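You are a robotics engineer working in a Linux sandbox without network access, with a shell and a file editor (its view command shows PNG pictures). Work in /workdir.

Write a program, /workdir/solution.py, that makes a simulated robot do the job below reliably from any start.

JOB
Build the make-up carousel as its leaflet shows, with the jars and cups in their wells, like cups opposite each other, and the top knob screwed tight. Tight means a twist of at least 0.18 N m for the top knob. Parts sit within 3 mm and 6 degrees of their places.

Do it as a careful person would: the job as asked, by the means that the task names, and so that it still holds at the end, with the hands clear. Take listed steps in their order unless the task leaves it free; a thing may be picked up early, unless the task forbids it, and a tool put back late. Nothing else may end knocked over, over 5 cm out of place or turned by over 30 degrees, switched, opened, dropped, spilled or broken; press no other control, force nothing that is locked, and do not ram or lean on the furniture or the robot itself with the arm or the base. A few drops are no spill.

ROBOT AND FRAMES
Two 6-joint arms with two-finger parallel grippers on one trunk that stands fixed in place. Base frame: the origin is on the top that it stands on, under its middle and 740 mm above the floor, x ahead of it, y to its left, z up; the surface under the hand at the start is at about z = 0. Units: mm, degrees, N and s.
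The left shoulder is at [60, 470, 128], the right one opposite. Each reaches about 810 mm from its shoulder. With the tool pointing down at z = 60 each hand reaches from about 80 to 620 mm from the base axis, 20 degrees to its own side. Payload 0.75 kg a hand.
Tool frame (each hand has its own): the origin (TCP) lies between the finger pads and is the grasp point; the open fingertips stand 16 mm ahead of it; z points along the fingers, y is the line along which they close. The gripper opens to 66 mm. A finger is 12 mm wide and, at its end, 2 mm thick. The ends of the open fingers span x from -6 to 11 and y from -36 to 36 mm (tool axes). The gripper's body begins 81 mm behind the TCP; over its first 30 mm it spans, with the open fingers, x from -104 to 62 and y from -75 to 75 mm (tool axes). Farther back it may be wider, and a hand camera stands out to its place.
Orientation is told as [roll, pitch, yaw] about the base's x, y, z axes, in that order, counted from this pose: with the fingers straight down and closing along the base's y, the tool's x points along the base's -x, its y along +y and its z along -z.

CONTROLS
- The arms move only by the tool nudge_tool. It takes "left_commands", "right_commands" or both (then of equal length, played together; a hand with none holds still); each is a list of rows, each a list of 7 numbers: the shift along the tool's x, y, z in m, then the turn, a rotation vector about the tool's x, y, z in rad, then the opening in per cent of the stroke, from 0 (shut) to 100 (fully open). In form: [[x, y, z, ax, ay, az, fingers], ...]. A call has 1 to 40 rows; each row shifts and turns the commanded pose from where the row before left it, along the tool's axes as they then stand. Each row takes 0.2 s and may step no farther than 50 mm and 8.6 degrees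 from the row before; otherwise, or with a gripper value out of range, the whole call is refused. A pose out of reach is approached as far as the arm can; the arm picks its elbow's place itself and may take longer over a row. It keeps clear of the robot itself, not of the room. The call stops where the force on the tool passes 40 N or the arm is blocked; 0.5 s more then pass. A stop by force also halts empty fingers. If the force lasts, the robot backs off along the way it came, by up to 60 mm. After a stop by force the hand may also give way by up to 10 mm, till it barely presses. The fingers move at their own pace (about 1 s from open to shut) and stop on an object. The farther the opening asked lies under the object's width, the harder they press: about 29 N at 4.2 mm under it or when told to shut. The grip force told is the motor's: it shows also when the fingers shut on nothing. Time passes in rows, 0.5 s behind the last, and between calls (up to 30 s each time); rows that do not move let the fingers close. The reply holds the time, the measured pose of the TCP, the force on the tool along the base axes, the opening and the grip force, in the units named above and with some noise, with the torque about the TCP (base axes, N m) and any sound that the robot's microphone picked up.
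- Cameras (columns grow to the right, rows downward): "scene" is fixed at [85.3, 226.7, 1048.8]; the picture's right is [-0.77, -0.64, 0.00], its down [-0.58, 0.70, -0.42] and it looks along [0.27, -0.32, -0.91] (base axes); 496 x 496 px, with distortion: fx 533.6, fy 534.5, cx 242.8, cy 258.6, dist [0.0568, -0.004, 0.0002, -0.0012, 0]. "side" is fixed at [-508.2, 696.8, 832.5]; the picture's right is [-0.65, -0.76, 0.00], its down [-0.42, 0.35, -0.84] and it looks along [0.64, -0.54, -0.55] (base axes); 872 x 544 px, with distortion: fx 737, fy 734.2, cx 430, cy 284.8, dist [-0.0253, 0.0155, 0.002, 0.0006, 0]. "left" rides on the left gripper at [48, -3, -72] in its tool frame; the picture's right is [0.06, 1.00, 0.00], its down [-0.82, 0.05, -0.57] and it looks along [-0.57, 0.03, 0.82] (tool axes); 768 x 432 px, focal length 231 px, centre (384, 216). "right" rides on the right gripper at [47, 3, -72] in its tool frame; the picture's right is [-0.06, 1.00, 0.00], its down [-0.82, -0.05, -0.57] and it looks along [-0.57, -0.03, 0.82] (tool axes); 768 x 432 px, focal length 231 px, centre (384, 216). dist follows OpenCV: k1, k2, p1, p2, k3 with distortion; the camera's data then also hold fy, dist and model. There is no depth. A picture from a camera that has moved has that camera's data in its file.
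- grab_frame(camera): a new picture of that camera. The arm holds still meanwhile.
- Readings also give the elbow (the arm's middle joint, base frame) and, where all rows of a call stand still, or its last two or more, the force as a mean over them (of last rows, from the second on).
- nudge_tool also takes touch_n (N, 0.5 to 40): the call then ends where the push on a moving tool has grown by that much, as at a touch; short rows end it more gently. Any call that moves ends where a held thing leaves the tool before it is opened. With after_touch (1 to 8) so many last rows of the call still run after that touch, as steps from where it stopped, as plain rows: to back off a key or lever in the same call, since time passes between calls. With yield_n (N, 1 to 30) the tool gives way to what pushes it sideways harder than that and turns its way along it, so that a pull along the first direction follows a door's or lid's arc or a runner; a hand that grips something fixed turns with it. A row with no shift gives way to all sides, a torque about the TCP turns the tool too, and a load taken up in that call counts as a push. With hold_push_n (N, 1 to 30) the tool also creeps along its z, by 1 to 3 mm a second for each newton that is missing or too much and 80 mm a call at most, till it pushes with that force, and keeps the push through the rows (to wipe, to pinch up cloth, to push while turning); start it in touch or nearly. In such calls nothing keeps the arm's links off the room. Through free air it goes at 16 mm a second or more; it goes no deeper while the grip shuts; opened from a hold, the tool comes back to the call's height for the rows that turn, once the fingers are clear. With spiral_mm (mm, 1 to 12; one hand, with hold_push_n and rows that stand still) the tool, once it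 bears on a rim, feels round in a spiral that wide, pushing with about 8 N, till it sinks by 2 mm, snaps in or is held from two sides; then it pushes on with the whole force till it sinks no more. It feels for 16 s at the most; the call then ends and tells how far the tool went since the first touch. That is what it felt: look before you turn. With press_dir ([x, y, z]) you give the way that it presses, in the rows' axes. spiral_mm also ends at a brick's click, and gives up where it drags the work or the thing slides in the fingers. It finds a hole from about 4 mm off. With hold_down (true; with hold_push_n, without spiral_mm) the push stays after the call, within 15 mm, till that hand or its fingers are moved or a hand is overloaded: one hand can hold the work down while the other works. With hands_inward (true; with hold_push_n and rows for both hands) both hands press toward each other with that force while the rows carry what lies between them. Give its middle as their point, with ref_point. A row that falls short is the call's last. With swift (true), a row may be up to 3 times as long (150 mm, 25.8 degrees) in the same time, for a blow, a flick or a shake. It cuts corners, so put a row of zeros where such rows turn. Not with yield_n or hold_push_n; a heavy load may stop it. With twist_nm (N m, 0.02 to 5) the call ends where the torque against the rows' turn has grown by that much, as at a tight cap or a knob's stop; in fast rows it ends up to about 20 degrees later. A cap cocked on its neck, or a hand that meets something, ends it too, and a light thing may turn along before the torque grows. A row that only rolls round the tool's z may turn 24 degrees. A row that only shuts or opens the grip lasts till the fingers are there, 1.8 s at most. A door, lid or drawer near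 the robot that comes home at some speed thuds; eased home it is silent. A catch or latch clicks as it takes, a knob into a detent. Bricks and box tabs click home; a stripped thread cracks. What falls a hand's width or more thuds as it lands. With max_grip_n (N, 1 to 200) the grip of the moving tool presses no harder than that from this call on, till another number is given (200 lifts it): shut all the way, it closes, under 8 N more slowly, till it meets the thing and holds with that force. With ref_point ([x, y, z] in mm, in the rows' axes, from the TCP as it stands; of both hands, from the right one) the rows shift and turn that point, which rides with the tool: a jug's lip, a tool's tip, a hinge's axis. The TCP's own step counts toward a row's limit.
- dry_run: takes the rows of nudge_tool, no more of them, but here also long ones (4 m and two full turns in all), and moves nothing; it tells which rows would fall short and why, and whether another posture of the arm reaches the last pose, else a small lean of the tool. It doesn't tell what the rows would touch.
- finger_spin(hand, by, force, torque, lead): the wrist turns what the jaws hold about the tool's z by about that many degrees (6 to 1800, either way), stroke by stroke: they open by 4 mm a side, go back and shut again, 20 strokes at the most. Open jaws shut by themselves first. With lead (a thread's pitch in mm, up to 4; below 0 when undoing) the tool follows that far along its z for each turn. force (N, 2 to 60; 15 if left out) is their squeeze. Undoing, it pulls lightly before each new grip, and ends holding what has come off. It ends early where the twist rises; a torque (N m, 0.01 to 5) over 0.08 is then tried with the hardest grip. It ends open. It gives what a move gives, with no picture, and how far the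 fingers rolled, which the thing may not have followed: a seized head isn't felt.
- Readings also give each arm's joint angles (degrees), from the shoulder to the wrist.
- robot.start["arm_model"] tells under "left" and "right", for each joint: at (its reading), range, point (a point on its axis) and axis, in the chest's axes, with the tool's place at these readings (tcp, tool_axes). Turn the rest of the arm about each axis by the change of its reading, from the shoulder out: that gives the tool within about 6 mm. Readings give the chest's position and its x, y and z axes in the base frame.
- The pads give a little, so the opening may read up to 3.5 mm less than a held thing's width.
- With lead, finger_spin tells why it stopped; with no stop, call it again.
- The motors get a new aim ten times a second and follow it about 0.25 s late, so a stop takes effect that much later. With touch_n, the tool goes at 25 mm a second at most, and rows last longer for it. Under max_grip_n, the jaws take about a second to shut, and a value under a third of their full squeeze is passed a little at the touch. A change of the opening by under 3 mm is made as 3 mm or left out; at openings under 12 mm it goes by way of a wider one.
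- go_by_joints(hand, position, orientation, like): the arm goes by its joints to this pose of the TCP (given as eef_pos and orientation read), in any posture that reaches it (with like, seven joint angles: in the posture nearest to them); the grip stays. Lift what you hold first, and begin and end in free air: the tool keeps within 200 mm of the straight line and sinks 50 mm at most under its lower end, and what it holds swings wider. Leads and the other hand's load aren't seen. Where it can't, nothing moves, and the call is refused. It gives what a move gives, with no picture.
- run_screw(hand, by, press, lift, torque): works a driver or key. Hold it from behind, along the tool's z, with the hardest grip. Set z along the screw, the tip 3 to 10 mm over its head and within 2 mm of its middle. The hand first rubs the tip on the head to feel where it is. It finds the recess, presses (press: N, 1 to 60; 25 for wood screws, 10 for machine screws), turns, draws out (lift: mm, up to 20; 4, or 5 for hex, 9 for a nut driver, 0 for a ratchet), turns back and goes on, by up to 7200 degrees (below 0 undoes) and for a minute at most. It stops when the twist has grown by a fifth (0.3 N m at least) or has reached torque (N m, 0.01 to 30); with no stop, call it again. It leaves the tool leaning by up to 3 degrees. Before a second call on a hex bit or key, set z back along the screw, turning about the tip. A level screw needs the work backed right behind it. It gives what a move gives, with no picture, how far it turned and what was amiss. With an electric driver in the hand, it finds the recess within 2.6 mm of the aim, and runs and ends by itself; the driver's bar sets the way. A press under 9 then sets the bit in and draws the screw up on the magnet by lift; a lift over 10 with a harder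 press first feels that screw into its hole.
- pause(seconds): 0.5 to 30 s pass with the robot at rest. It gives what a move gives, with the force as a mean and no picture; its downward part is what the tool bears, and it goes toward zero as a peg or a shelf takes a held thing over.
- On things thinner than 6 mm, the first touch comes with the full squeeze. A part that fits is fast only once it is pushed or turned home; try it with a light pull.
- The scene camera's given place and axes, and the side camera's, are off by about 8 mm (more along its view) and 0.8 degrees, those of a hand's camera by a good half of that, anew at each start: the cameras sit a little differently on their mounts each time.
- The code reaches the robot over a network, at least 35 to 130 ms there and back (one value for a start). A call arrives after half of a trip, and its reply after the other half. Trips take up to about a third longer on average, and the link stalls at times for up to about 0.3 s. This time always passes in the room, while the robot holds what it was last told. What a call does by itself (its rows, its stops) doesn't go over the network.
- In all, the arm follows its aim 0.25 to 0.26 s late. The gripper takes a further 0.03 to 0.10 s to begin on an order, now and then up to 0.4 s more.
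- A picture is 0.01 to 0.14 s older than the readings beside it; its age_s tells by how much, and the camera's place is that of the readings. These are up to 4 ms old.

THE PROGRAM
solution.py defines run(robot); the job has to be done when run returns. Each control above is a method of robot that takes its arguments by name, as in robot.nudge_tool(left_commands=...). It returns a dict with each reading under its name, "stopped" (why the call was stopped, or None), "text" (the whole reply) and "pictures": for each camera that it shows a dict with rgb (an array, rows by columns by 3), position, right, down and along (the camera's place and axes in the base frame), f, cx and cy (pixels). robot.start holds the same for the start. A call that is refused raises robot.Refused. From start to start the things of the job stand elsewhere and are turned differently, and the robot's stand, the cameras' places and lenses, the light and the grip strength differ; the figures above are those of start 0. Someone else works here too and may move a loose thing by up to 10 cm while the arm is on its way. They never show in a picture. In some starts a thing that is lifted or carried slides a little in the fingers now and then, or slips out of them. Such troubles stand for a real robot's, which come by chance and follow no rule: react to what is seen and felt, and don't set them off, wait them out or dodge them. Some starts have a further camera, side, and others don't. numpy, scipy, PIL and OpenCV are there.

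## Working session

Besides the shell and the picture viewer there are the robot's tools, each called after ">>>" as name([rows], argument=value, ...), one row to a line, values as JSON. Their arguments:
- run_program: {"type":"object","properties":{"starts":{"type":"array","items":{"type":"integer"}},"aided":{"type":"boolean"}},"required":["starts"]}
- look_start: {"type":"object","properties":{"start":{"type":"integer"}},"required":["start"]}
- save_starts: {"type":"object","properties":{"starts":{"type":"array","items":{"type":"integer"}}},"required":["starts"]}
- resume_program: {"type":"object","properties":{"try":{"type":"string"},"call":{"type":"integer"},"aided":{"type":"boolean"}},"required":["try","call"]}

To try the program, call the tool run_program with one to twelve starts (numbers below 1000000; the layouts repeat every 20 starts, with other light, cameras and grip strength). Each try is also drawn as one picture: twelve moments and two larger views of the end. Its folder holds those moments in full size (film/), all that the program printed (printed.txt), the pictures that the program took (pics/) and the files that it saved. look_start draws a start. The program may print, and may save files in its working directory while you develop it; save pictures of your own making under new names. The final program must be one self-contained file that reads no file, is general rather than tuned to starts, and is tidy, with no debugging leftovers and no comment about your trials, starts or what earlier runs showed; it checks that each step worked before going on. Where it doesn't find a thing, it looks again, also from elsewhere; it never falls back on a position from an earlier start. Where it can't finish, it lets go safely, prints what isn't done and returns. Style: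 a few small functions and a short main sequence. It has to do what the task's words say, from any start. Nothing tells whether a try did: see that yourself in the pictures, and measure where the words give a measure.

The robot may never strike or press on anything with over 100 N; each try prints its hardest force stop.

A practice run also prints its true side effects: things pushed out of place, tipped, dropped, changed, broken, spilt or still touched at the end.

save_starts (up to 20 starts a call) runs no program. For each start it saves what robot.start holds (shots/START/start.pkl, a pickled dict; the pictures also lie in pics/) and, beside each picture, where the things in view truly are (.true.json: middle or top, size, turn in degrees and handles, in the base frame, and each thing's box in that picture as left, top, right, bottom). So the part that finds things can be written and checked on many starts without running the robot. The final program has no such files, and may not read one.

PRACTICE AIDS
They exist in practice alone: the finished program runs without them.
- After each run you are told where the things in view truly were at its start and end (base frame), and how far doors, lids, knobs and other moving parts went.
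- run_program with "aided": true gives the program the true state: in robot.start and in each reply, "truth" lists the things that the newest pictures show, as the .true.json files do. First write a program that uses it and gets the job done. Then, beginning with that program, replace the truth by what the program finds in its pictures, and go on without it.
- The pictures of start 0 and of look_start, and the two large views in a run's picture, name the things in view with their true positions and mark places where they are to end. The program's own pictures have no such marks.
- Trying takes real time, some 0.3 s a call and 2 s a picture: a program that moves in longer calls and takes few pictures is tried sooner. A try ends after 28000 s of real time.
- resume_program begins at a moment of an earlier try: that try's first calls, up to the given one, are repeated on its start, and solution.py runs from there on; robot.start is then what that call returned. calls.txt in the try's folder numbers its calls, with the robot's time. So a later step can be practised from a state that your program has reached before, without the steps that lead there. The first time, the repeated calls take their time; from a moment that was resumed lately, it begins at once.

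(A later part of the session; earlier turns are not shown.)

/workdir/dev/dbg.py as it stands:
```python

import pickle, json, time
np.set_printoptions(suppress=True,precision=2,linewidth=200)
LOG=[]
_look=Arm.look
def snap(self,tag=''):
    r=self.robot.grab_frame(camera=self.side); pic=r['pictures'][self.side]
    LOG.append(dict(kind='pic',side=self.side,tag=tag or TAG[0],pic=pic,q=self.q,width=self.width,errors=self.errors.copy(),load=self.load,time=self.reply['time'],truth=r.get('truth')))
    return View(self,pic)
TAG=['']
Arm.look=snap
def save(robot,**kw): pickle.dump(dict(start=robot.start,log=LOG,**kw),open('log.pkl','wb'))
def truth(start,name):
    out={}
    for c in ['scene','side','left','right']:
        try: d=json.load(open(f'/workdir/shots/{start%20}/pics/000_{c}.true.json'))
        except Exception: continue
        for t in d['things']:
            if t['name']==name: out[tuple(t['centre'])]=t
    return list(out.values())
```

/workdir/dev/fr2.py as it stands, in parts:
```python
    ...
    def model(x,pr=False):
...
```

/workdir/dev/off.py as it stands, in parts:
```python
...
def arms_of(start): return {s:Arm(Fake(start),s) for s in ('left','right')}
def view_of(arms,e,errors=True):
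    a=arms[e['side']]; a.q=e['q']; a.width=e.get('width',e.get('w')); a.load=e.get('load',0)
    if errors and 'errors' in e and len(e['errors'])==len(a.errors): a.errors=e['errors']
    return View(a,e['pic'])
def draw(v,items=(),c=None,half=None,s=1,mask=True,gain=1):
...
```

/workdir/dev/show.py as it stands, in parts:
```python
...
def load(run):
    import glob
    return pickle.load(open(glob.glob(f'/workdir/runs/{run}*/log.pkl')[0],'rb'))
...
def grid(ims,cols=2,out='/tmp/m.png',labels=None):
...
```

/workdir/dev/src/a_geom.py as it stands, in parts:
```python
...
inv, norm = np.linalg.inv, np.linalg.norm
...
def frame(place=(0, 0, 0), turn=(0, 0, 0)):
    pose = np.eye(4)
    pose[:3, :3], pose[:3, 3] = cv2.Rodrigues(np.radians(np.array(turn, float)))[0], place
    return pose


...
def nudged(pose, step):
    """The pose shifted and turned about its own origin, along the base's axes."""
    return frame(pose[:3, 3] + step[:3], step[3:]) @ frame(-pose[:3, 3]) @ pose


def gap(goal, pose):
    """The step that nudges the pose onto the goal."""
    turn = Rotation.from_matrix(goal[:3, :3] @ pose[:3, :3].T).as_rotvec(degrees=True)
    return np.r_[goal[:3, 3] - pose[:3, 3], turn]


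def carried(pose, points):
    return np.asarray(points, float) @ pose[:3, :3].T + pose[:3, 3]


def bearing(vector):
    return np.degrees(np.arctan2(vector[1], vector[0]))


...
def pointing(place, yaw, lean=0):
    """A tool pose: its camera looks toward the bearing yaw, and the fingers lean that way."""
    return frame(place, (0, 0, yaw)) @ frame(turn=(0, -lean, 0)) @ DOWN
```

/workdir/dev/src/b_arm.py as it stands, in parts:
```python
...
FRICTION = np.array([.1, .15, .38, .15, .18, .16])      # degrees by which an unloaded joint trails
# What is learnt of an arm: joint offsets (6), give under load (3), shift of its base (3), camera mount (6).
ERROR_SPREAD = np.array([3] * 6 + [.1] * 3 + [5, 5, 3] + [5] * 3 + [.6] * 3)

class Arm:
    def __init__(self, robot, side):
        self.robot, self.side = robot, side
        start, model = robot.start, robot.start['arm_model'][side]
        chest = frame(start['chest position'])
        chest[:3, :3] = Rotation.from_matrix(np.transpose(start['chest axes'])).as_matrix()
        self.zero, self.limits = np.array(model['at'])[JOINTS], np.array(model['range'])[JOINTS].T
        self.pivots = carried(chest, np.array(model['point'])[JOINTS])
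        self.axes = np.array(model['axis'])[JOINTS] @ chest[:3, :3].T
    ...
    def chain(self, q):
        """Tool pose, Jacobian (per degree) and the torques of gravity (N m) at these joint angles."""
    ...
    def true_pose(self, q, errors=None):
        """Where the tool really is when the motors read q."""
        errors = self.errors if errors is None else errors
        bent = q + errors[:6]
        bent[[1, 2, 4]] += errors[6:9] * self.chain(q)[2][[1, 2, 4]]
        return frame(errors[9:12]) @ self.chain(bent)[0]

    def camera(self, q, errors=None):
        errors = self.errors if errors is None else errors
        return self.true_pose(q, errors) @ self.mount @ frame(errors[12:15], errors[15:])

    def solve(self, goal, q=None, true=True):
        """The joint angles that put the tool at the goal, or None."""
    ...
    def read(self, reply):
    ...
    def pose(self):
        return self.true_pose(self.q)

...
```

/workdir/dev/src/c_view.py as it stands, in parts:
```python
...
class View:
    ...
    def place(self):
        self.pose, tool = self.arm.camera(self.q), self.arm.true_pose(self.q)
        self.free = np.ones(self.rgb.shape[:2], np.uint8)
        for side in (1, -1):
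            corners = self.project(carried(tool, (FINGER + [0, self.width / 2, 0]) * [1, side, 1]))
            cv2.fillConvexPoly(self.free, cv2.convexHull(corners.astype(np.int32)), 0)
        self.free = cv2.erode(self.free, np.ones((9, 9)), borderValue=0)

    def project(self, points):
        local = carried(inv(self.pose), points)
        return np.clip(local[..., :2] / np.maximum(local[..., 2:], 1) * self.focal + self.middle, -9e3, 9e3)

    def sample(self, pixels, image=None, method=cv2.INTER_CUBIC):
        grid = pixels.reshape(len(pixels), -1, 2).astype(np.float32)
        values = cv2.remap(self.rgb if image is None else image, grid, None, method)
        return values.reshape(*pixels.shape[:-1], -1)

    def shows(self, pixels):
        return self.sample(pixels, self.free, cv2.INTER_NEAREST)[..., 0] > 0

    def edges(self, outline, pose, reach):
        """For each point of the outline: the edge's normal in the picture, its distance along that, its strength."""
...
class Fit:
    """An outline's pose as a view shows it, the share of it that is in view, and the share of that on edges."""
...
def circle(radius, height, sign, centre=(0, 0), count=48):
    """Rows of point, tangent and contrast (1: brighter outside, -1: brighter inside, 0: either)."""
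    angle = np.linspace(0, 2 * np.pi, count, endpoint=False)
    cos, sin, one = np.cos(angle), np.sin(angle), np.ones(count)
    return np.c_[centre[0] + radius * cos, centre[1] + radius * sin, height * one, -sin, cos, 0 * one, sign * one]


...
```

```bash
cd /workdir/dev; python3 t6.py 1 | tail -4;  python3 t6.py 2 | tail -4; cat > t7.py <<'EOF'
from off import *
import sys
def study(s,extra,show=False):
    D=load(f'012_start{s}'); A=arms_of(D['start']); F=pickle.load(open(f'/tmp/fits{s}.pkl','rb'))
    E=[e for e in D['log']]; prev={}; 
    for a,b in zip(E[:-1],E[1:]): prev[tuple(b['q'])]=np.sign(b['q']-a['q']) if a['side']==b['side'] else np.zeros(6)
    names={'dq':(6,3),'shift':(3,5),'mt':(3,5),'mr':(3,.6),'flex':(3,.3),'tilt':(2,.5),'gain':(6,.02),'back':(6,.3),'len':(3,3),'ecc':(12,1)}
    use=['dq','mt','mr']+extra; sig=np.concatenate([[names[n][1]]*names[n][0] for n in use]); n=len(sig)
    floor=np.diag([.2]*3+[.06]*3)**2; out=[]
    rec=[]
    for nm,side,q,rel,I in F:
        w,v=np.linalg.eigh(I@inv(np.eye(6)+floor@I)); rec.append((nm,side,q,rel,(v*np.sqrt(abs(w))).T,A[side].chain(q)[2],prev.get(tuple(q),np.zeros(6))))
    def cam(side,q,tq,sg,x):
        a=A[side]; p={};i=0
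        for k in names:
            p[k]=np.zeros(names[k][0])
        for k in use: p[k]=x[i:i+names[k][0]]; i+=names[k][0]
        b=q+p['dq']+p['gain']*(q-[0,0,80,0,80,0])+p['back']*sg+p['ecc'][:6]*np.sin(np.radians(q))+p['ecc'][6:]*np.cos(np.radians(q)); b[[1,2,4]]+=p['flex']*tq[[1,2,4]]
        T=a.chain(b)[0]
        return frame(a.pivots[0]+p['shift'],(*p['tilt'],0))@frame(-a.pivots[0])@T@a.mount@frame(p['mt'],p['mr'])
    P0={nm:truth(s,nm)[0] for nm in ('large tier','small tier')}
    def raw(x):
        P={nm:frame((*(np.array(t['centre'][:2])+x[2*n+3*i:2*n+3*i+2]),8),(0,0,t['yaw']+x[2*n+3*i+2])) for i,(nm,t) in enumerate(P0.items())}
        return np.array([gap(cam(side,q,tq,sg,x[:n] if side=='left' else x[n:2*n])@rel,P[nm]) for nm,side,q,rel,W,tq,sg in rec])
    def res(x): return np.r_[np.concatenate([r[4]@g for r,g in zip(rec,raw(x))]),x[:n]/sig,x[n:2*n]/sig,x[2*n:]/.4]
    o=least_squares(res,np.zeros(2*n+6),loss='soft_l1',f_scale=2,x_scale='jac',ftol=1e-4,max_nfev=25)
    m=norm(o.fun[:6*len(rec)].reshape(-1,6),axis=1)
    print(s,extra,'cost',round(o.cost,1),'med',np.median(m).round(2),'max',m.max().round(1),'mad',(1.48*np.median(abs(raw(o.x)),0)).round(2),flush=True)
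    if show:
        for j in (0,1):
            i=j*n
            for k in use: print('  ',k,o.x[i:i+names[k][0]].round(3 if k=='gain' else 2).tolist(),end=''); i+=names[k][0]
            print()
        print('  obj',o.x[2*n:])
for s in (0,1,2):
    study(s,[],True); study(s,['shift','flex'],True)
    for e in ('tilt','gain','back'): study(s,['shift','flex',e],e!='tilt')
EOF
timeout 560 python3 t7.py
```

```text
right large tier 0 0.91 0.98 [ 0.6   8.29 -1.07 -0.06 -0.07  0.85] 0.0 cal 6.3
[1.65 2.23 2.17 2.2  3.17 1.59 2.04 1.87 1.36 2.11 3.35 3.88 2.05 2.92 1.87 1.25 2.18 0.9  1.43 1.46 0.51 0.48 0.34 0.63 0.61 1.03 0.79 1.1  0.49 2.06 1.05 1.21]
[ -0.78   0.22   0.39   1.84   1.33   2.23  -0.05  -0.25  -0.08   0.11   1.47  -0.57   6.13   0.7  -13.03  -0.04   0.41   0.09]
[ 0.03 -0.23  0.75  0.7  -0.85  1.72 -0.02 -0.11 -0.01 -0.11 -1.47 -0.42  1.08  1.52 -5.83  0.03  0.65  0.5 ]
right large tier 11 0.75 1.0 [ 5.39 -1.1   0.41  0.22  0.07 -0.02] 0.2 
[1.75 2.4  1.79 2.09 1.78 2.17 1.69 2.07 2.4  1.98 1.7  3.   1.58 1.87 2.39 2.56 1.4  1.41 1.71 1.73 1.42 1.48 1.68 2.82 0.89 4.55 0.74 0.78 1.02 1.16 1.71 2.77 2.04]
[ 0.1  -0.53 -0.26 -2.04 -0.82 -0.81  0.06  0.36  0.05  0.08 -1.15  2.11  1.64  4.07 -0.9   0.21 -0.08 -0.04]
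[ 0.37  0.11 -0.2   0.21 -1.64 -1.11  0.02  0.01 -0.   -0.08  1.15 -0.48  1.01 -2.57  0.02  0.46 -0.41 -0.35]
0 [] cost 257.6 med 2.33 max 19.4 mad [0.29 0.26 0.28 0.26 0.14 0.11]
   dq [1.55, 0.0, -0.18, -1.88, -1.82, -0.77]   mt [-3.87, 0.89, -6.08]   mr [0.31, -0.34, -0.14]
   dq [0.72, 0.29, -0.0, -4.28, 1.63, -1.32]   mt [1.03, 0.86, -1.0]   mr [0.45, -0.04, -0.11]
  obj [ 1.52 -5.54 -0.56 -4.15 -7.08 -0.68]
0 ['shift', 'flex'] cost 145.9 med 1.88 max 18.0 mad [0.26 0.26 0.21 0.19 0.23 0.12]
   dq [0.66, 0.25, -0.39, -1.92, -1.59, -0.87]   mt [-3.81, 1.32, -6.82]   mr [0.31, -0.36, -0.15]   shift [-6.46, -0.82, -1.15]   flex [-0.02, -0.01, -0.09]
   dq [1.45, -0.09, 0.39, -4.32, 1.86, -1.33]   mt [0.81, 1.21, -2.15]   mr [0.4, -0.01, -0.08]   shift [7.94, 3.43, -2.37]   flex [0.03, -0.1, 0.08]
  obj [ 0.1  -0.06  0.2  -0.1   0.05  0.05]
0 ['shift', 'flex', 'tilt'] cost 121.6 med 1.51 max 18.3 mad [0.2  0.25 0.2  0.08 0.09 0.12]
0 ['shift', 'flex', 'gain'] cost 129.9 med 1.91 max 15.3 mad [0.24 0.28 0.21 0.21 0.14 0.12]
   dq [0.81, 0.48, -1.1, -1.88, -1.59, -0.9]   mt [-3.78, 0.45, -5.74]   mr [0.29, -0.37, -0.15]   shift [-6.36, 0.91, 0.74]   flex [-0.06, 0.17, 0.21]   gain [-0.001, 0.011, 0.009, -0.003, 0.008, -0.001]
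   dq [1.47, 0.03, 0.06, -4.32, 1.52, -1.2]   mt [0.94, 0.7, -1.3]   mr [0.41, -0.02, -0.09]   shift [7.72, 2.53, -0.55]   flex [-0.01, 0.07, 0.76]   gain [0.001, 0.007, 0.004, -0.001, 0.01, 0.0]
  obj [ 0.04  0.47  0.06 -0.05 -0.5  -0.04]
0 ['shift', 'flex', 'back'] cost 138.5 med 2.16 max 17.1 mad [0.25 0.25 0.19 0.2  0.2  0.1 ]
   dq [0.61, 0.15, -0.38, -1.92, -1.56, -0.9]   mt [-3.81, 1.57, -7.2]   mr [0.31, -0.36, -0.15]   shift [-6.52, -1.43, -2.02]   flex [-0.02, -0.0, -0.15]   back [0.02, 0.0, -0.0, 0.04, 0.01, 0.04]
   dq [1.48, -0.23, 0.67, -4.33, 1.79, -1.32]   mt [0.62, 1.19, -2.11]   mr [0.4, 0.01, -0.07]   shift [8.09, 3.35, -2.45]   flex [0.03, -0.15, 0.22]   back [0.03, -0.01, 0.03, 0.02, 0.05, 0.12]
  obj [ 0.12 -0.08  0.23 -0.13  0.07  0.16]
1 [] cost 116.5 med 2.15 max 10.7 mad [0.19 0.13 0.27 0.16 0.27 0.06]
   dq [-0.92, -0.06, -0.38, 1.79, 1.29, 2.06]   mt [6.33, 0.48, -12.78]   mr [-0.05, 0.37, 0.08]
   dq [-0.12, -0.35, 0.53, 0.68, -0.92, 1.64]   mt [0.92, 1.08, -6.07]   mr [-0.05, 0.67, 0.52]
  obj [-0.49  0.07  0.56  0.41  1.02  0.33]
1 ['shift', 'flex'] cost 63.9 med 1.62 max 4.3 mad [0.19 0.18 0.2  0.13 0.16 0.05]
   dq [-0.5, -0.0, 1.05, 1.83, 1.37, 2.17]   mt [6.21, 1.22, -13.76]   mr [-0.03, 0.39, 0.08]   shift [4.14, 1.82, -1.91]   flex [-0.04, -0.42, -0.16]
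   dq [-0.18, -0.22, 1.08, 0.69, -0.88, 1.81]   mt [1.15, 1.55, -5.96]   mr [0.02, 0.64, 0.5]   shift [-0.67, -0.67, -0.27]   flex [-0.02, -0.2, 0.05]
  obj [-0.01 -0.06  0.25 -0.01  0.05  0.09]
1 ['shift', 'flex', 'tilt'] cost 34.5 med 0.99 max 5.0 mad [0.15 0.15 0.11 0.06 0.06 0.04]
1 ['shift', 'flex', 'gain'] cost 95.3 med 2.12 max 6.1 mad [0.28 0.18 0.25 0.17 0.28 0.15]
   dq [-0.35, -0.0, 0.11, 1.83, 0.56, 1.94]   mt [5.95, 0.07, -11.81]   mr [-0.02, 0.53, -0.12]   shift [1.52, 3.77, 4.04]   flex [-0.01, 0.04, 0.18]   gain [-0.004, 0.002, 0.004, -0.006, 0.008, -0.0]
   dq [-0.16, -0.15, -0.03, 0.69, -0.33, 1.34]   mt [1.48, -0.16, -3.89]   mr [-0.02, 0.36, 0.93]   shift [-0.49, -1.53, -0.53]   flex [-0.04, -0.02, -0.11]   gain [0.001, 0.0, -0.001, -0.004, -0.006, -0.001]
  obj [-0.95  0.18  0.36  0.41 -0.22  0.12]
1 ['shift', 'flex', 'back'] cost 58.5 med 1.44 max 4.5 mad [0.19 0.2  0.18 0.14 0.14 0.06]
   dq [-0.49, -0.09, 0.8, 1.84, 1.42, 2.15]   mt [6.21, 1.27, -13.79]   mr [-0.03, 0.4, 0.08]   shift [4.35, 1.96, -1.98]   flex [-0.02, -0.35, -0.15]   back [0.01, 0.07, 0.12, 0.01, 0.07, 0.0]
   dq [-0.19, -0.14, 1.06, 0.69, -0.87, 1.82]   mt [1.16, 1.29, -5.64]   mr [0.01, 0.64, 0.5]   shift [-0.93, -0.84, 0.13]   flex [-0.02, -0.22, 0.11]   back [-0.01, -0.01, -0.01, -0.02, -0.02, -0.03]
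  obj [-0.02  0.03  0.21 -0.   -0.03  0.05]
2 [] cost 183.5 med 2.36 max 6.6 mad [0.33 0.27 0.41 0.21 0.42 0.2 ]
   dq [0.21, -0.07, 0.42, -2.01, -0.43, -0.87]   mt [1.67, 4.96, -1.59]   mr [0.3, -0.08, -0.03]
   dq [0.5, 0.24, -0.19, 0.24, -1.62, -0.96]   mt [1.15, -2.8, 0.36]   mr [0.47, -0.43, -0.36]
  obj [-0.72  4.68  0.02  2.78  4.05  0.38]
2 ['shift', 'flex'] cost 73.5 med 1.9 max 5.7 mad [0.18 0.19 0.4  0.22 0.3  0.12]
   dq [0.48, -0.37, -1.32, -2.03, -0.81, -0.79]   mt [1.65, 3.54, -0.25]   mr [0.2, -0.08, -0.04]   shift [0.54, -2.27, 2.89]   flex [0.05, 0.65, -0.03]
   dq [-0.04, 0.03, -0.2, 0.23, -1.65, -1.17]   mt [0.94, -2.53, -0.07]   mr [0.47, -0.39, -0.35]   shift [-5.43, -0.28, -0.63]   flex [0.03, 0.03, -0.11]
  obj [-0.03  0.07 -0.14  0.05 -0.05  0.07]
2 ['shift', 'flex', 'tilt'] cost 41.6 med 1.27 max 5.4 mad [0.18 0.17 0.28 0.1  0.08 0.08]
2 ['shift', 'flex', 'gain'] cost 68.9 med 1.82 max 5.5 mad [0.14 0.25 0.35 0.21 0.22 0.11]
   dq [0.28, -0.34, -1.04, -2.05, -0.73, -0.78]   mt [1.6, 4.01, -0.7]   mr [0.23, -0.07, -0.03]   shift [1.66, -3.9, 0.86]   flex [-0.06, 0.65, 0.04]   gain [0.004, 0.01, -0.001, 0.001, 0.001, -0.0]
   dq [-0.1, -0.12, 0.01, 0.22, -1.68, -1.19]   mt [0.86, -2.2, -0.43]   mr [0.48, -0.38, -0.34]   shift [-5.07, 0.37, -1.47]   flex [0.02, 0.01, -0.06]   gain [0.001, 0.0, -0.001, 0.001, 0.001, 0.0]
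  obj [-0.02  0.05 -0.04  0.04 -0.03  0.06]
2 ['shift', 'flex', 'back'] cost 66.2 med 1.82 max 5.0 mad [0.18 0.17 0.32 0.21 0.28 0.11]
   dq [0.48, -0.35, -1.5, -2.04, -0.8, -0.79]   mt [1.7, 3.46, -0.18]   mr [0.19, -0.09, -0.05]   shift [0.51, -2.32, 2.91]   flex [0.05, 0.7, -0.04]   back [-0.0, 0.01, -0.01, -0.01, -0.0, -0.03]
   dq [-0.01, 0.28, -0.46, 0.2, -1.66, -1.12]   mt [1.04, -3.55, 0.87]   mr [0.42, -0.41, -0.35]   shift [-6.22, -1.03, 1.12]   flex [0.02, 0.04, 0.14]   back [-0.06, -0.02, 0.01, -0.07, -0.01, -0.07]
  obj [-0.03  0.07 -0.15  0.06 -0.05  0.03]
```

```bash
cd /workdir/dev; python3 - <<'EOF'
s=open('t7.py').read()
s=s.replace("'len':(3,3)","'len':(3,3),'scale':(1,.02),'wlat':(2,1)")
s=s.replace("T=a.chain(b)[0]\n","T,J,_=a.chain(b)\n        if 'len' in use:\n            w=carried(T,(0,0,-200)); r=w-a.pivots[1]; T=frame(-J[3:,3]*p['len'][0]+r/norm(r)*p['len'][1]+J[3:,1]*p['len'][2])@T\n        SC[0]=p['scale'][0]\n")
s=s.replace("return np.array([gap(cam(side,q,tq,sg,x[:n] if side=='left' else x[n:2*n])@rel,P[nm])","return np.array([gap(cam(side,q,tq,sg,x[:n] if side=='left' else x[n:2*n])@frame([0,0,rel[2,3]*SC[0]])@rel,P[nm])")
s=s.replace("import sys","import sys\nSC=[0]")
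s=s[:s.index('for s in (0,1,2)')]+"""
for s in (0,1,2):
    study(s,['shift','tilt'],True); study(s,['shift','tilt','scale','len'],True)
"""
s=s.replace("ftol=1e-4,max_nfev=25","ftol=1e-5,max_nfev=60")
open('t7.py','w').write(s)
EOF
timeout 560 python3 t7.py
```

```text
0 ['shift', 'tilt'] cost 129.5 med 1.54 max 18.4 mad [0.19 0.2  0.27 0.12 0.09 0.13]
   dq [0.65, -0.34, -0.3, -1.93, -1.6, -1.08]   mt [-3.7, 1.15, -6.73]   mr [0.29, -0.37, -0.15]   shift [-6.47, -0.97, -0.99]   tilt [0.17, 0.32]
   dq [1.42, -0.18, 0.1, -4.21, 1.85, -1.09]   mt [0.63, 0.85, -1.62]   mr [0.39, 0.03, -0.04]   shift [7.52, 3.0, -3.27]   tilt [-0.32, -0.17]
  obj [ 0.04  0.04  0.01 -0.04 -0.05 -0.21]
0 ['shift', 'tilt', 'scale', 'len'] cost 115.3 med 1.37 max 18.2 mad [0.18 0.24 0.22 0.09 0.09 0.12]
   dq [0.66, -0.35, -0.32, -1.88, -1.54, -1.05]   mt [-3.72, 1.33, -5.78]   mr [0.29, -0.37, -0.14]   shift [-6.31, -1.78, -1.91]   tilt [0.19, 0.26]   scale [-0.0]   len [-0.39, 0.31, 0.65]
   dq [1.33, 0.09, 0.06, -4.38, 1.6, -1.21]   mt [0.43, 0.99, -2.28]   mr [0.39, 0.08, -0.01]   shift [7.76, 3.11, -0.12]   tilt [-0.25, -0.08]   scale [0.0]   len [-0.3, -2.42, 2.03]
  obj [ 0.05 -0.25  0.01 -0.06  0.24 -0.19]
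1 ['shift', 'tilt'] cost 34.9 med 0.98 max 5.1 mad [0.15 0.15 0.11 0.08 0.06 0.05]
   dq [-0.57, -0.52, -0.36, 1.69, 1.43, 1.87]   mt [5.9, 0.51, -12.87]   mr [-0.06, 0.45, 0.13]   shift [2.97, 1.56, -0.11]   tilt [-0.08, 0.66]
   dq [-0.2, -0.26, 0.38, 0.65, -0.86, 1.82]   mt [1.39, 1.3, -5.65]   mr [0.01, 0.6, 0.48]   shift [-1.03, -0.62, 0.2]   tilt [0.12, 0.09]
  obj [-0.02  0.    0.08  0.01 -0.01  0.06]
1 ['shift', 'tilt', 'scale', 'len'] cost 32.8 med 0.89 max 5.6 mad [0.12 0.15 0.1  0.07 0.06 0.06]
   dq [-0.56, -0.54, -0.35, 1.71, 1.47, 1.88]   mt [5.9, 0.38, -10.81]   mr [-0.07, 0.45, 0.13]   shift [2.75, 1.58, -0.69]   tilt [-0.08, 0.63]   scale [-0.01]   len [-0.19, 0.85, 0.28]
   dq [-0.2, -0.18, 0.35, 0.65, -0.93, 1.81]   mt [1.36, 1.36, -6.01]   mr [0.02, 0.6, 0.48]   shift [-1.11, -0.38, 1.47]   tilt [0.1, 0.09]   scale [0.0]   len [-0.5, -1.35, -0.21]
  obj [-0.02 -0.02  0.07  0.01  0.01  0.06]
2 ['shift', 'tilt'] cost 45.1 med 1.27 max 5.6 mad [0.18 0.19 0.26 0.1  0.08 0.08]
   dq [0.54, 0.07, 0.9, -1.94, -0.88, -0.5]   mt [2.03, 4.35, -1.15]   mr [0.23, -0.14, -0.1]   shift [1.68, -2.21, 1.34]   tilt [0.18, -0.56]
   dq [-0.08, 0.44, -0.17, 0.26, -1.72, -1.18]   mt [0.51, -2.67, 0.35]   mr [0.49, -0.33, -0.29]   shift [-6.17, -0.43, -0.61]   tilt [0.03, -0.31]
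  obj [-0.01  0.05  0.07  0.04 -0.04  0.05]
2 ['shift', 'tilt', 'scale', 'len'] cost 43.0 med 1.24 max 5.9 mad [0.18 0.22 0.27 0.09 0.09 0.07]
   dq [0.55, 0.06, 0.88, -1.95, -0.88, -0.49]   mt [1.99, 4.51, -2.87]   mr [0.23, -0.14, -0.1]   shift [1.93, -2.39, 1.0]   tilt [0.18, -0.54]   scale [0.01]   len [-0.53, 0.26, -0.07]
   dq [-0.09, 0.44, -0.18, 0.24, -1.78, -1.2]   mt [0.47, -2.59, -0.18]   mr [0.49, -0.32, -0.29]   shift [-5.85, -0.19, 0.11]   tilt [0.0, -0.26]   scale [0.0]   len [0.17, -0.65, 0.3]
  obj [-0.01 -0.05  0.07  0.03  0.06  0.06]
```

```bash
cd /workdir/dev; python3 - <<'EOF'
s=open('src/b_arm.py').read()
a=s.index('# What is learnt'); b=s.index('class Arm')
s=s[:a]+'''# What is learnt of an arm: joint offsets (6), the pose of its base (6) and that of its camera (6).
ERROR_SPREAD = np.array([1, .6, .6, 2.5, 2.5, 2.5, 4, 4, 2, .4, .4, .1, 4, 4, 8, .4, .4, .4])


'''+s[b:]
a=s.index("        bent = q + errors"); b=s.index('    def camera')
s=s[:a]+'''        return frame(self.pivots[0] + errors[6:9], errors[9:12]) @ frame(-self.pivots[0]) @ self.chain(q + errors[:6])[0]

'''+s[b:]
open('src/b_arm.py','w').write(s)
EOF
cat > src/d_cal.py <<'EOF'

# ---------------------------------------------------------------- learning the arms' errors

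MAT = 8     # height of the mat that the parts lie on


def upright(pose, height):
    return frame((*pose[:2, 3], height), (0, 0, bearing(pose[:, 0])))


def calibrate(arms, sightings):
    """Fits the arms' errors to sightings (name, fit) of things that stand still on the mat."""
    things = {name: upright(fit.pose, MAT) for name, fit in sightings}
    size, unsteadiness = len(ERROR_SPREAD), np.diag([.2] * 3 + [.07] * 3) ** 2
    seen = [inv(fit.view.pose) @ fit.pose for _, fit in sightings]
    prior = np.r_[np.tile(1 / ERROR_SPREAD ** 2, len(arms)), np.full(3 * len(things), 1e-4)]
    for sweep in range(6):
        normal = np.diag(prior)
        gradient = prior * np.r_[np.ravel([arm.errors for arm in arms]), np.zeros(3 * len(things))]
        for (name, fit), relative in zip(sightings, seen):
            arm, thing = fit.view.arm, len(arms) * size + 3 * list(things).index(name)
            miss, *varied = (gap(arm.camera(fit.view.q, arm.errors + change) @ relative, things[name])
                             for change in .01 * np.eye(size + 1, size, -1))
            jacobian = np.zeros((6, len(prior)))
            jacobian[:, arms.index(arm) * size:][:, :size] = (varied - miss).T / .01
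            jacobian[[0, 1, 5], [thing, thing + 1, thing + 2]] = -1
            weight = fit.information @ inv(np.eye(6) + unsteadiness @ fit.information)
            weight /= 1 + (sweep > 1) * (miss @ weight @ miss) / 16
            normal, gradient = normal + jacobian.T @ weight @ jacobian, gradient + jacobian.T @ weight @ miss
        step = -np.linalg.solve(normal, gradient)
        for arm, change in zip(arms, step[:len(arms) * size].reshape(-1, size)):
            arm.errors = arm.errors + change
        for name, (east, north, turn) in zip(list(things), step[len(arms) * size:].reshape(-1, 3)):
            things[name] = nudged(things[name], np.array([east, north, 0, 0, 0, turn]))
    for (_, fit), relative in zip(sightings, seen):
        fit.view.place()
        fit.pose = fit.view.pose @ relative
    return things

EOF
cat > t8.py <<'EOF'
from off import *
import sys
def prep(s):
    D=load(f'012_start{s}'); A=arms_of(D['start']); F=pickle.load(open(f'/tmp/fits{s}.pkl','rb')); S=[]
    for nm,side,q,rel,I in F:
        e=[e for e in D['log'] if np.allclose(e['q'],q)][0]; v=view_of(A,e,False); S.append((nm,Fit(v,v.pose@rel,I,1,1)))
    return D,A,S
if __name__=='__main__':
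  for s in (0,1,2):
    D,A,S=prep(s); arms=list(A.values()); t=time.time(); th=calibrate(arms,S); print(time.time()-t)
    r=np.array([gap(f.pose,th[n]) for n,f in S]); i=norm(r[:,:3],axis=1).argmax(); print('worst',i,r[i],S[i][1].view.q,S[i-1][1].view.q)
    full={k:a.errors.copy() for k,a in A.items()}; print(full); pickle.dump(full,open(f'err{s}.pkl','wb'))
    for k,a in A.items():
        own=[x for x in S if x[1].view.arm is a][:14]
        for idx in ([0,3,5,8,10,13],[1,2,6,7,11,12],[0,2,3,5,7,9,11,13]):
            a.errors=np.zeros(18); [f.view.place() for _,f in own]
            for (n,f),(_,_,_,rel,_) in zip(S,pickle.load(open(f'/tmp/fits{s}.pkl','rb'))): f.pose=f.view.pose@rel
            calibrate([a],[own[i] for i in idx]); out=[]
            for P in (pointing((165,0,60),a.side=='left' and -77 or 77),pointing((250,300*(1 if k=='left' else -1),30),0)):
                q=a.solve(P); g=gap(a.true_pose(q),a.true_pose(q,full[k])); out+=[g[2:5]]
            print('  ',k,len(idx),'mount',(a.errors-full[k])[12:],'z,tilt',*out)
        a.errors=full[k]
EOF
python3 t8.py
```

```text
0.9751572608947754
worst 4 [ 2.99 -2.56  2.28 -0.29 -0.61  0.05] [ 22.84  44.98  24.82  25.42 118.32 -65.67] [ 17.74  28.47  55.26  27.75 101.33 -95.89]
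{'left': array([ 1.38, -0.34, -0.14, -1.92, -1.75, -1.11, -0.76, -1.88, -0.41,  0.17,  0.28, -0.01, -3.59,  1.22, -6.68,  0.29, -0.36, -0.18]), 'right': array([ 0.65, -0.19,  0.24, -4.21,  1.66, -1.21,  0.76,  1.88, -1.68, -0.36, -0.11,  0.01,  0.62,  0.51, -1.33,  0.38,  0.03, -0.03])}
   left 6 mount [-0.12  0.27 -0.43 -0.    0.01  0.01] z,tilt [-0.79  0.05 -0.12] [-0.63  0.   -0.01]
   left 6 mount [ 0.08  0.21 -0.62 -0.02 -0.   -0.  ] z,tilt [-1.78  0.2  -0.16] [-0.67  0.07 -0.01]
   left 8 mount [ 0.03  0.21 -0.18 -0.    0.   -0.  ] z,tilt [-0.94  0.1  -0.14] [-0.26  0.04 -0.03]
   right 6 mount [ 0.07 -0.41  0.06 -0.07  0.01  0.01] z,tilt [-0.99 -0.23 -0.06] [ 0.39 -0.15  0.03]
   right 6 mount [-0.27 -0.79  0.24 -0.08  0.05  0.03] z,tilt [ 0.29 -0.04  0.04] [ 0.76 -0.08  0.03]
   right 8 mount [ 0.04 -0.94  0.61 -0.07 -0.02 -0.01] z,tilt [ 0.2  -0.08 -0.01] [ 1.37 -0.08 -0.02]
0.9656848907470703
worst 11 [-0.29 -0.58 -1.26 -0.    0.15  0.08] [ 33.33  47.61  20.07  13.38 119.54  93.41] [ 63.26  13.53  72.04 -21.61  89.37  94.36]
{'left': array([ -0.72,  -0.48,  -0.35,   1.69,   1.42,   1.94,   0.66,   1.06,  -0.21,  -0.11,   0.62,   0.01,   5.93,   0.51, -12.92,  -0.07,   0.42,   0.17]), 'right': array([-0.04, -0.25,  0.36,  0.65, -0.84,  1.8 , -0.66, -1.06,  0.11,  0.13,  0.08, -0.  ,  1.42,  1.33, -5.69,  0.01,  0.6 ,  0.46])}
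   left 6 mount [-0.08  0.11  0.03  0.01  0.    0.  ] z,tilt [-0.91  0.13 -0.15] [ 0.37  0.04 -0.02]
   left 6 mount [ 0.34  0.15 -0.1  -0.01 -0.04 -0.03] z,tilt [-0.84  0.15 -0.09] [-0.17  0.06 -0.03]
   left 8 mount [-0.03  0.16 -0.13  0.01  0.01  0.01] z,tilt [-0.9   0.13 -0.12] [-0.07  0.06 -0.02]
   right 6 mount [ 0.28 -0.34  0.44 -0.04 -0.05 -0.05] z,tilt [-0.15 -0.11 -0.21] [ 0.4  -0.08 -0.07]
   right 6 mount [ 0.15 -0.12  0.21  0.01 -0.03 -0.03] z,tilt [ 0.27  0.02 -0.05] [ 0.37  0.02 -0.04]
   right 8 mount [ 0.1  -0.15  0.16 -0.02 -0.02 -0.01] z,tilt [-0.58 -0.09 -0.03] [ 0.16 -0.07 -0.02]
1.0090229511260986
worst 25 [-0.55 -1.   -0.58 -0.19  0.03  0.02] [ 36.13  16.01  71.85   0.68  87.27 -33.22] [ 18.92  -2.58  95.93  20.1   73.48 -34.38]
{'left': array([ 0.09,  0.06,  0.87, -1.95, -0.86, -0.49,  0.24, -0.88,  1.24,  0.19, -0.54, -0.  ,  2.01,  4.34, -1.16,  0.23, -0.14, -0.1 ]), 'right': array([ 0.36,  0.4 , -0.15,  0.27, -1.73, -1.21, -0.24,  0.88, -0.38,  0.01, -0.28,  0.  ,  0.47, -2.84,  0.39,  0.47, -0.33, -0.27])}
   left 6 mount [-0.06 -0.18  0.18 -0.02  0.    0.  ] z,tilt [ 0.34 -0.03 -0.01] [ 0.17 -0.03  0.  ]
   left 6 mount [-0.02 -0.03 -0.28 -0.03  0.01  0.01] z,tilt [ 0.78 -0.16  0.04] [-0.31 -0.11  0.01]
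   left 8 mount [ 0.04  0.18 -0.22 -0.02 -0.   -0.  ] z,tilt [ 0.37 -0.09  0.04] [-0.42 -0.06  0.01]
   right 6 mount [-0.18  0.87 -0.34  0.06  0.03  0.02] z,tilt [0.11 0.07 0.11] [-0.79  0.03  0.04]
   right 6 mount [-0.19 -1.33  0.14 -0.19  0.05  0.05] z,tilt [ 0.08 -0.03  0.11] [ 0.73 -0.09 -0.05]
   right 8 mount [-0.55 -1.16  0.93 -0.04  0.06  0.04] z,tilt [1.58 0.08 0.05] [ 1.16  0.04 -0.  ]
```

```bash
cd /workdir/dev; cat > t9.py <<'EOF'
from off import *
def views(s,tag=None):
    D=load(f'012_start{s}'); A=arms_of(D['start']); er=pickle.load(open(f'err{s}.pkl','rb'))
    for k in A: A[k].errors=er[k]
    return [view_of(A,e,False) for e in D['log'] if tag is None or e['tag']==tag]
if __name__=='__main__':
    V=views(0,'carousel foot'); c=np.array([415,-115,8.]); ims=[]
    O=np.vstack([circle(70,0,0,count=30),circle(4,166,0,count=8)])
    for v in V[2:8]:
        print(v.pose[:3,3]); ims.append(draw(v,[(O,frame(c))],c=c+[0,0,40],half=(100,90),s=2.5,mask=False))
    grid(ims,3)
EOF
python3 t9.py
```

```text
[353.94  25.87 306.97]
[367.66 103.62 242.89]
[ 242.09 -211.33  278.15]
[ 330.82 -249.66  275.88]
[ 464.8  -242.01  313.76]
[ 429.33 -218.87  277.33]
```

View /tmp/m.png

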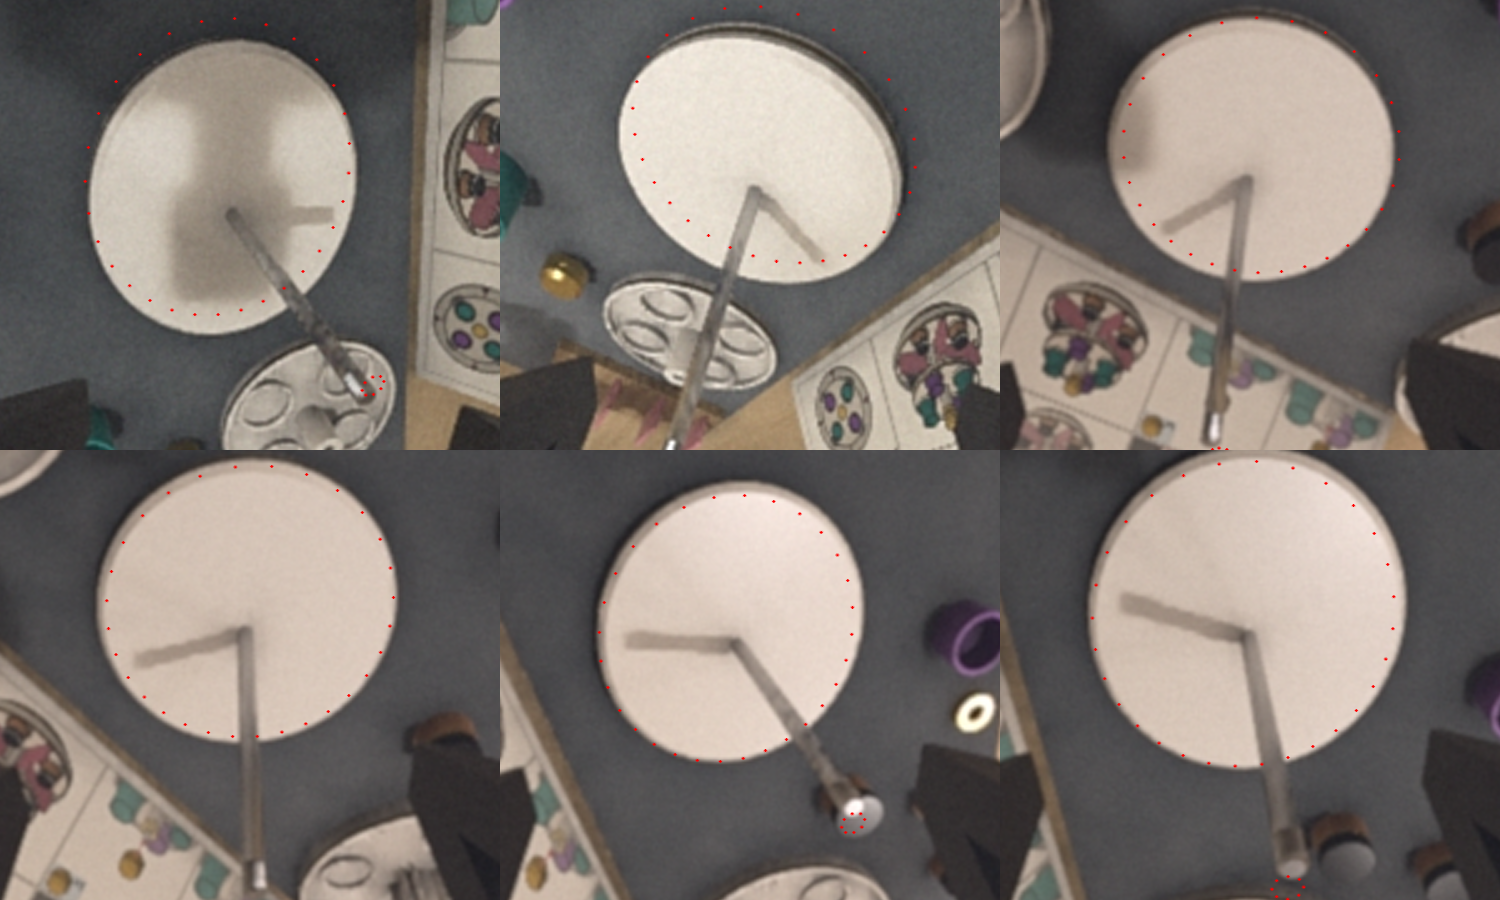

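```bash
cd /workdir/dev; cat >> off.py <<'EOF'
def measure(V,model,x,reaches=(6,4,2,1.5,1.5),faint=.03):
    """multi-view fit of model(x)->outline in world coordinates"""
    x=np.array(x,float); I=np.eye(4)
    for reach in reaches:
        O=model(x); obs=[]
        for v in V:
            n,d,st=v.edges(O,I,reach); ok=st>faint; obs.append((v,ok,n[ok],(v.project(O[:,:3])+d[:,None]*n)[ok]))
        def res(x):
            O=model(x); return np.concatenate([((v.project(O[ok,:3])-m)*n).sum(1) for v,ok,n,m in obs])
        o=least_squares(res,x,loss='cauchy',f_scale=max(.3,reach/5)); x=o.x
    return x,np.median(abs(o.fun)).round(2),len(o.fun)
def line(a,b,sign,count=12):
    a,b=np.array(a,float),np.array(b,float); t=(np.arange(count)+.5)/count
    return np.c_[a+t[:,None]*(b-a),np.tile((b-a)/norm(b-a),(count,1)),np.full(count,sign)]
EOF
python3 - <<'EOF'
from t9 import *
for s,c in ((0,(415,-115)),(1,(390,-85))):
    V=views(s,'carousel foot')
    x,*r=measure(V,lambda x:circle(x[2],x[3]+8,-1,x[:2],100),[*c,70,10],(10,6,4,2,1.5,1.5)); print(x,r)
    print(measure(V,lambda y:circle(y[0],y[1]+8,0,x[:2],100),[66.5,x[3]+2],(1.5,1.5,1),.01))
    for v in V: 
        f=v.fit(circle(x[2],x[3],-1,count=120),frame((*x[:2],8)),[5,5,5,3,3,1]); print('   ',gap(f.pose,frame((*x[:2],8))),round(f.support,2))
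    if s==0: c0=x
V=views(0); ims=[]
for v in V:
    p=np.array([*c0[:2],168.]); u=v.project(p)
    if v.shows(u[None])[0] and norm(p-v.pose[:3,3])<260 and abs(u[0]-384)<200:
        ims.append(draw(v,[(np.vstack([circle(4,166,0,count=12),circle(4,156,0,count=12)]),frame((*c0[:2],8)))],c=p,half=25,s=6,mask=False))
k=np.array([338,-252,20.])
for v in V:
    u=v.project(k)
    if v.shows(u[None])[0] and abs(u[0]-384)<200 and len(ims)<15: ims.append(draw(v,[],c=k,half=25,s=6,mask=False))
grid(ims,5)
EOF
```

```text
[ 413.53 -120.86   70.25   10.88] [np.float64(0.21), 794]
(array([67.15, 14.84]), np.float64(0.31), 687)
    [ 0.33 -0.09  0.1  -0.13 -0.12 -0.  ] 1.0
    [-0.25  0.16 -0.13 -0.02  0.    0.  ] 0.99
    [-0.5   0.37 -0.1  -0.06  0.12 -0.  ] 0.99
    [-0.03 -0.71  0.45 -0.24  0.07  0.  ] 1.0
    [ 0.36 -0.19 -0.27  0.12 -0.17 -0.  ] 1.0
    [-0.13  0.44 -0.47  0.3   0.21  0.  ] 0.99
    [ 0.27 -0.43  0.04  0.04  0.71 -0.  ] 1.0
    [ 0.26  0.23 -0.39  0.07  0.44 -0.  ] 0.98
[389.26 -84.61  69.98  11.5 ] [np.float64(0.12), 793]
(array([66.93, 15.12]), np.float64(0.27), 744)
    [-0.48 -0.12  0.01 -0.3  -0.23 -0.  ] 0.98
    [ 0.05  0.11  0.44 -0.25 -0.05  0.  ] 0.98
    [-0.21  0.25 -0.06 -0.12 -0.16  0.  ] 0.99
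    [ 0.1  -0.25  0.08 -0.35  0.05 -0.  ] 0.98
    [-0.15  0.08 -0.22  0.03  0.28  0.  ] 0.98
    [-0.01 -0.02 -0.01  0.05  0.27  0.  ] 0.99
    [ 0.08  0.21 -0.23  0.09  0.32 -0.  ] 0.95
    [ 0.21 -0.1   0.15 -0.28  0.42 -0.  ] 0.98
```

View /tmp/m.png

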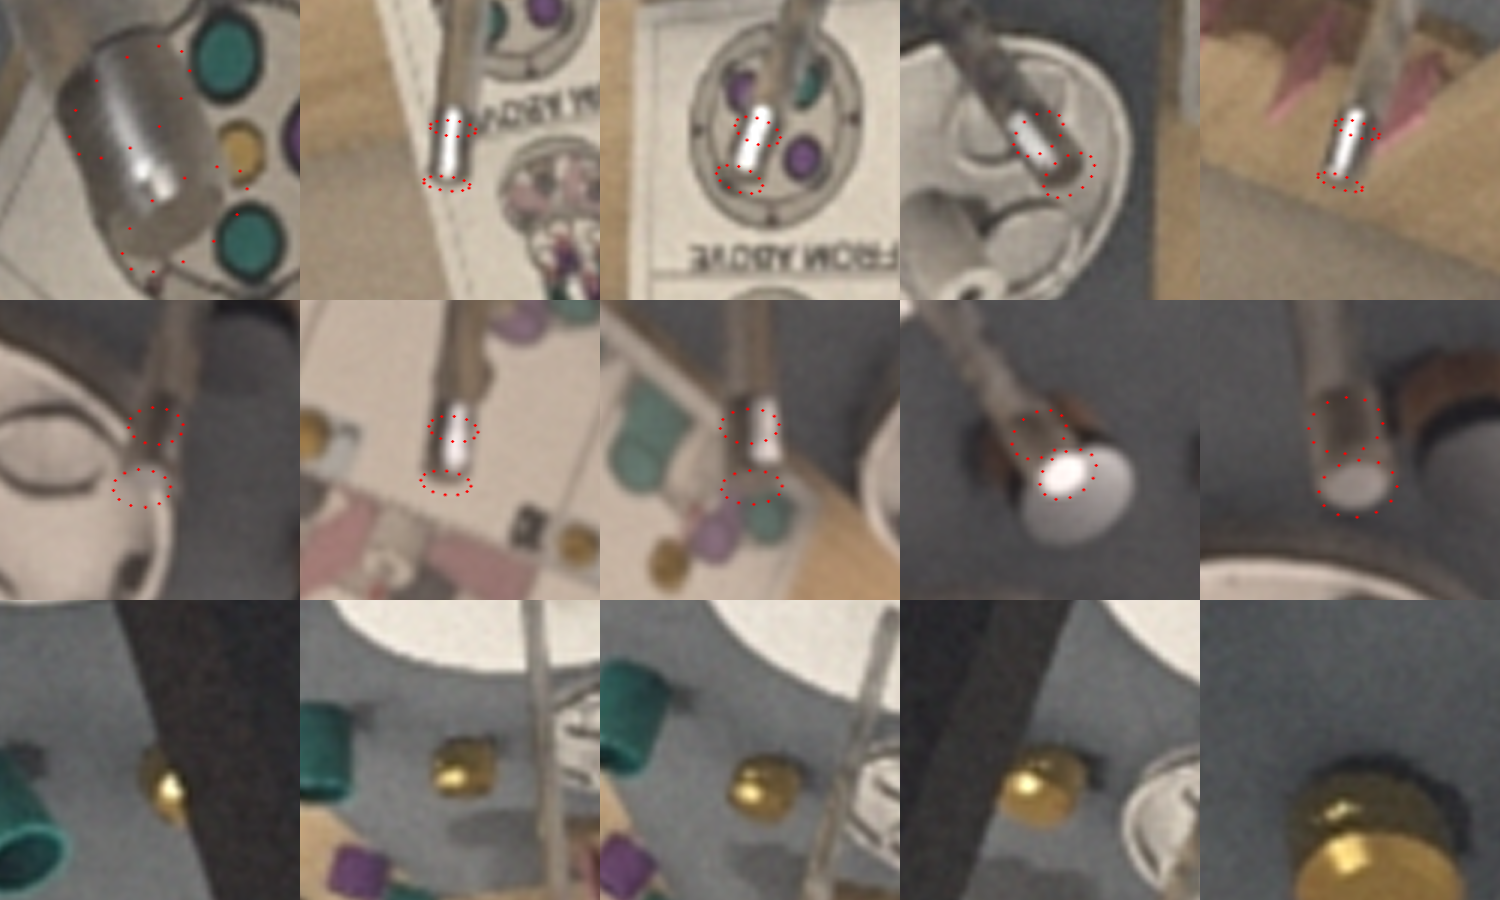

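```bash
cd /workdir/dev; cat >> off.py <<'EOF'
def mosaic(V,z=20,res=.8,xr=(60,600),yr=(-560,520)):
    X,Y=np.meshgrid(np.arange(xr[1],xr[0],-res),np.arange(yr[1],yr[0],-res),indexing='ij'); P=np.stack([X,Y,X*0+z],-1)
    best=np.zeros(X.shape); out=np.zeros(P.shape,np.uint8)
    for v in V:
        u=v.project(P); d=P-v.pose[:3,3]; w=(-d[...,2]/norm(d,axis=2))**3/norm(d,axis=2)*v.shows(u); m=w>best
        out[m]=np.clip(v.sample(u),0,255)[m]; best=np.maximum(best,w)
    for x in range(100,xr[1],100): out[int((xr[1]-x)/res),::6]=(255,0,0); cv2.putText(out,str(x),(0,int((xr[1]-x)/res)),0,.4,(255,255,0))
    for y in range(-500,yr[1],100): out[::6,int((yr[1]-y)/res)]=(255,0,0); cv2.putText(out,str(y),(int((yr[1]-y)/res),12),0,.4,(255,255,0))
    return out
EOF
python3 - <<'EOF'
from t9 import *
grid([mosaic(views(1))],1)
EOF
```

```text
(no output)
```

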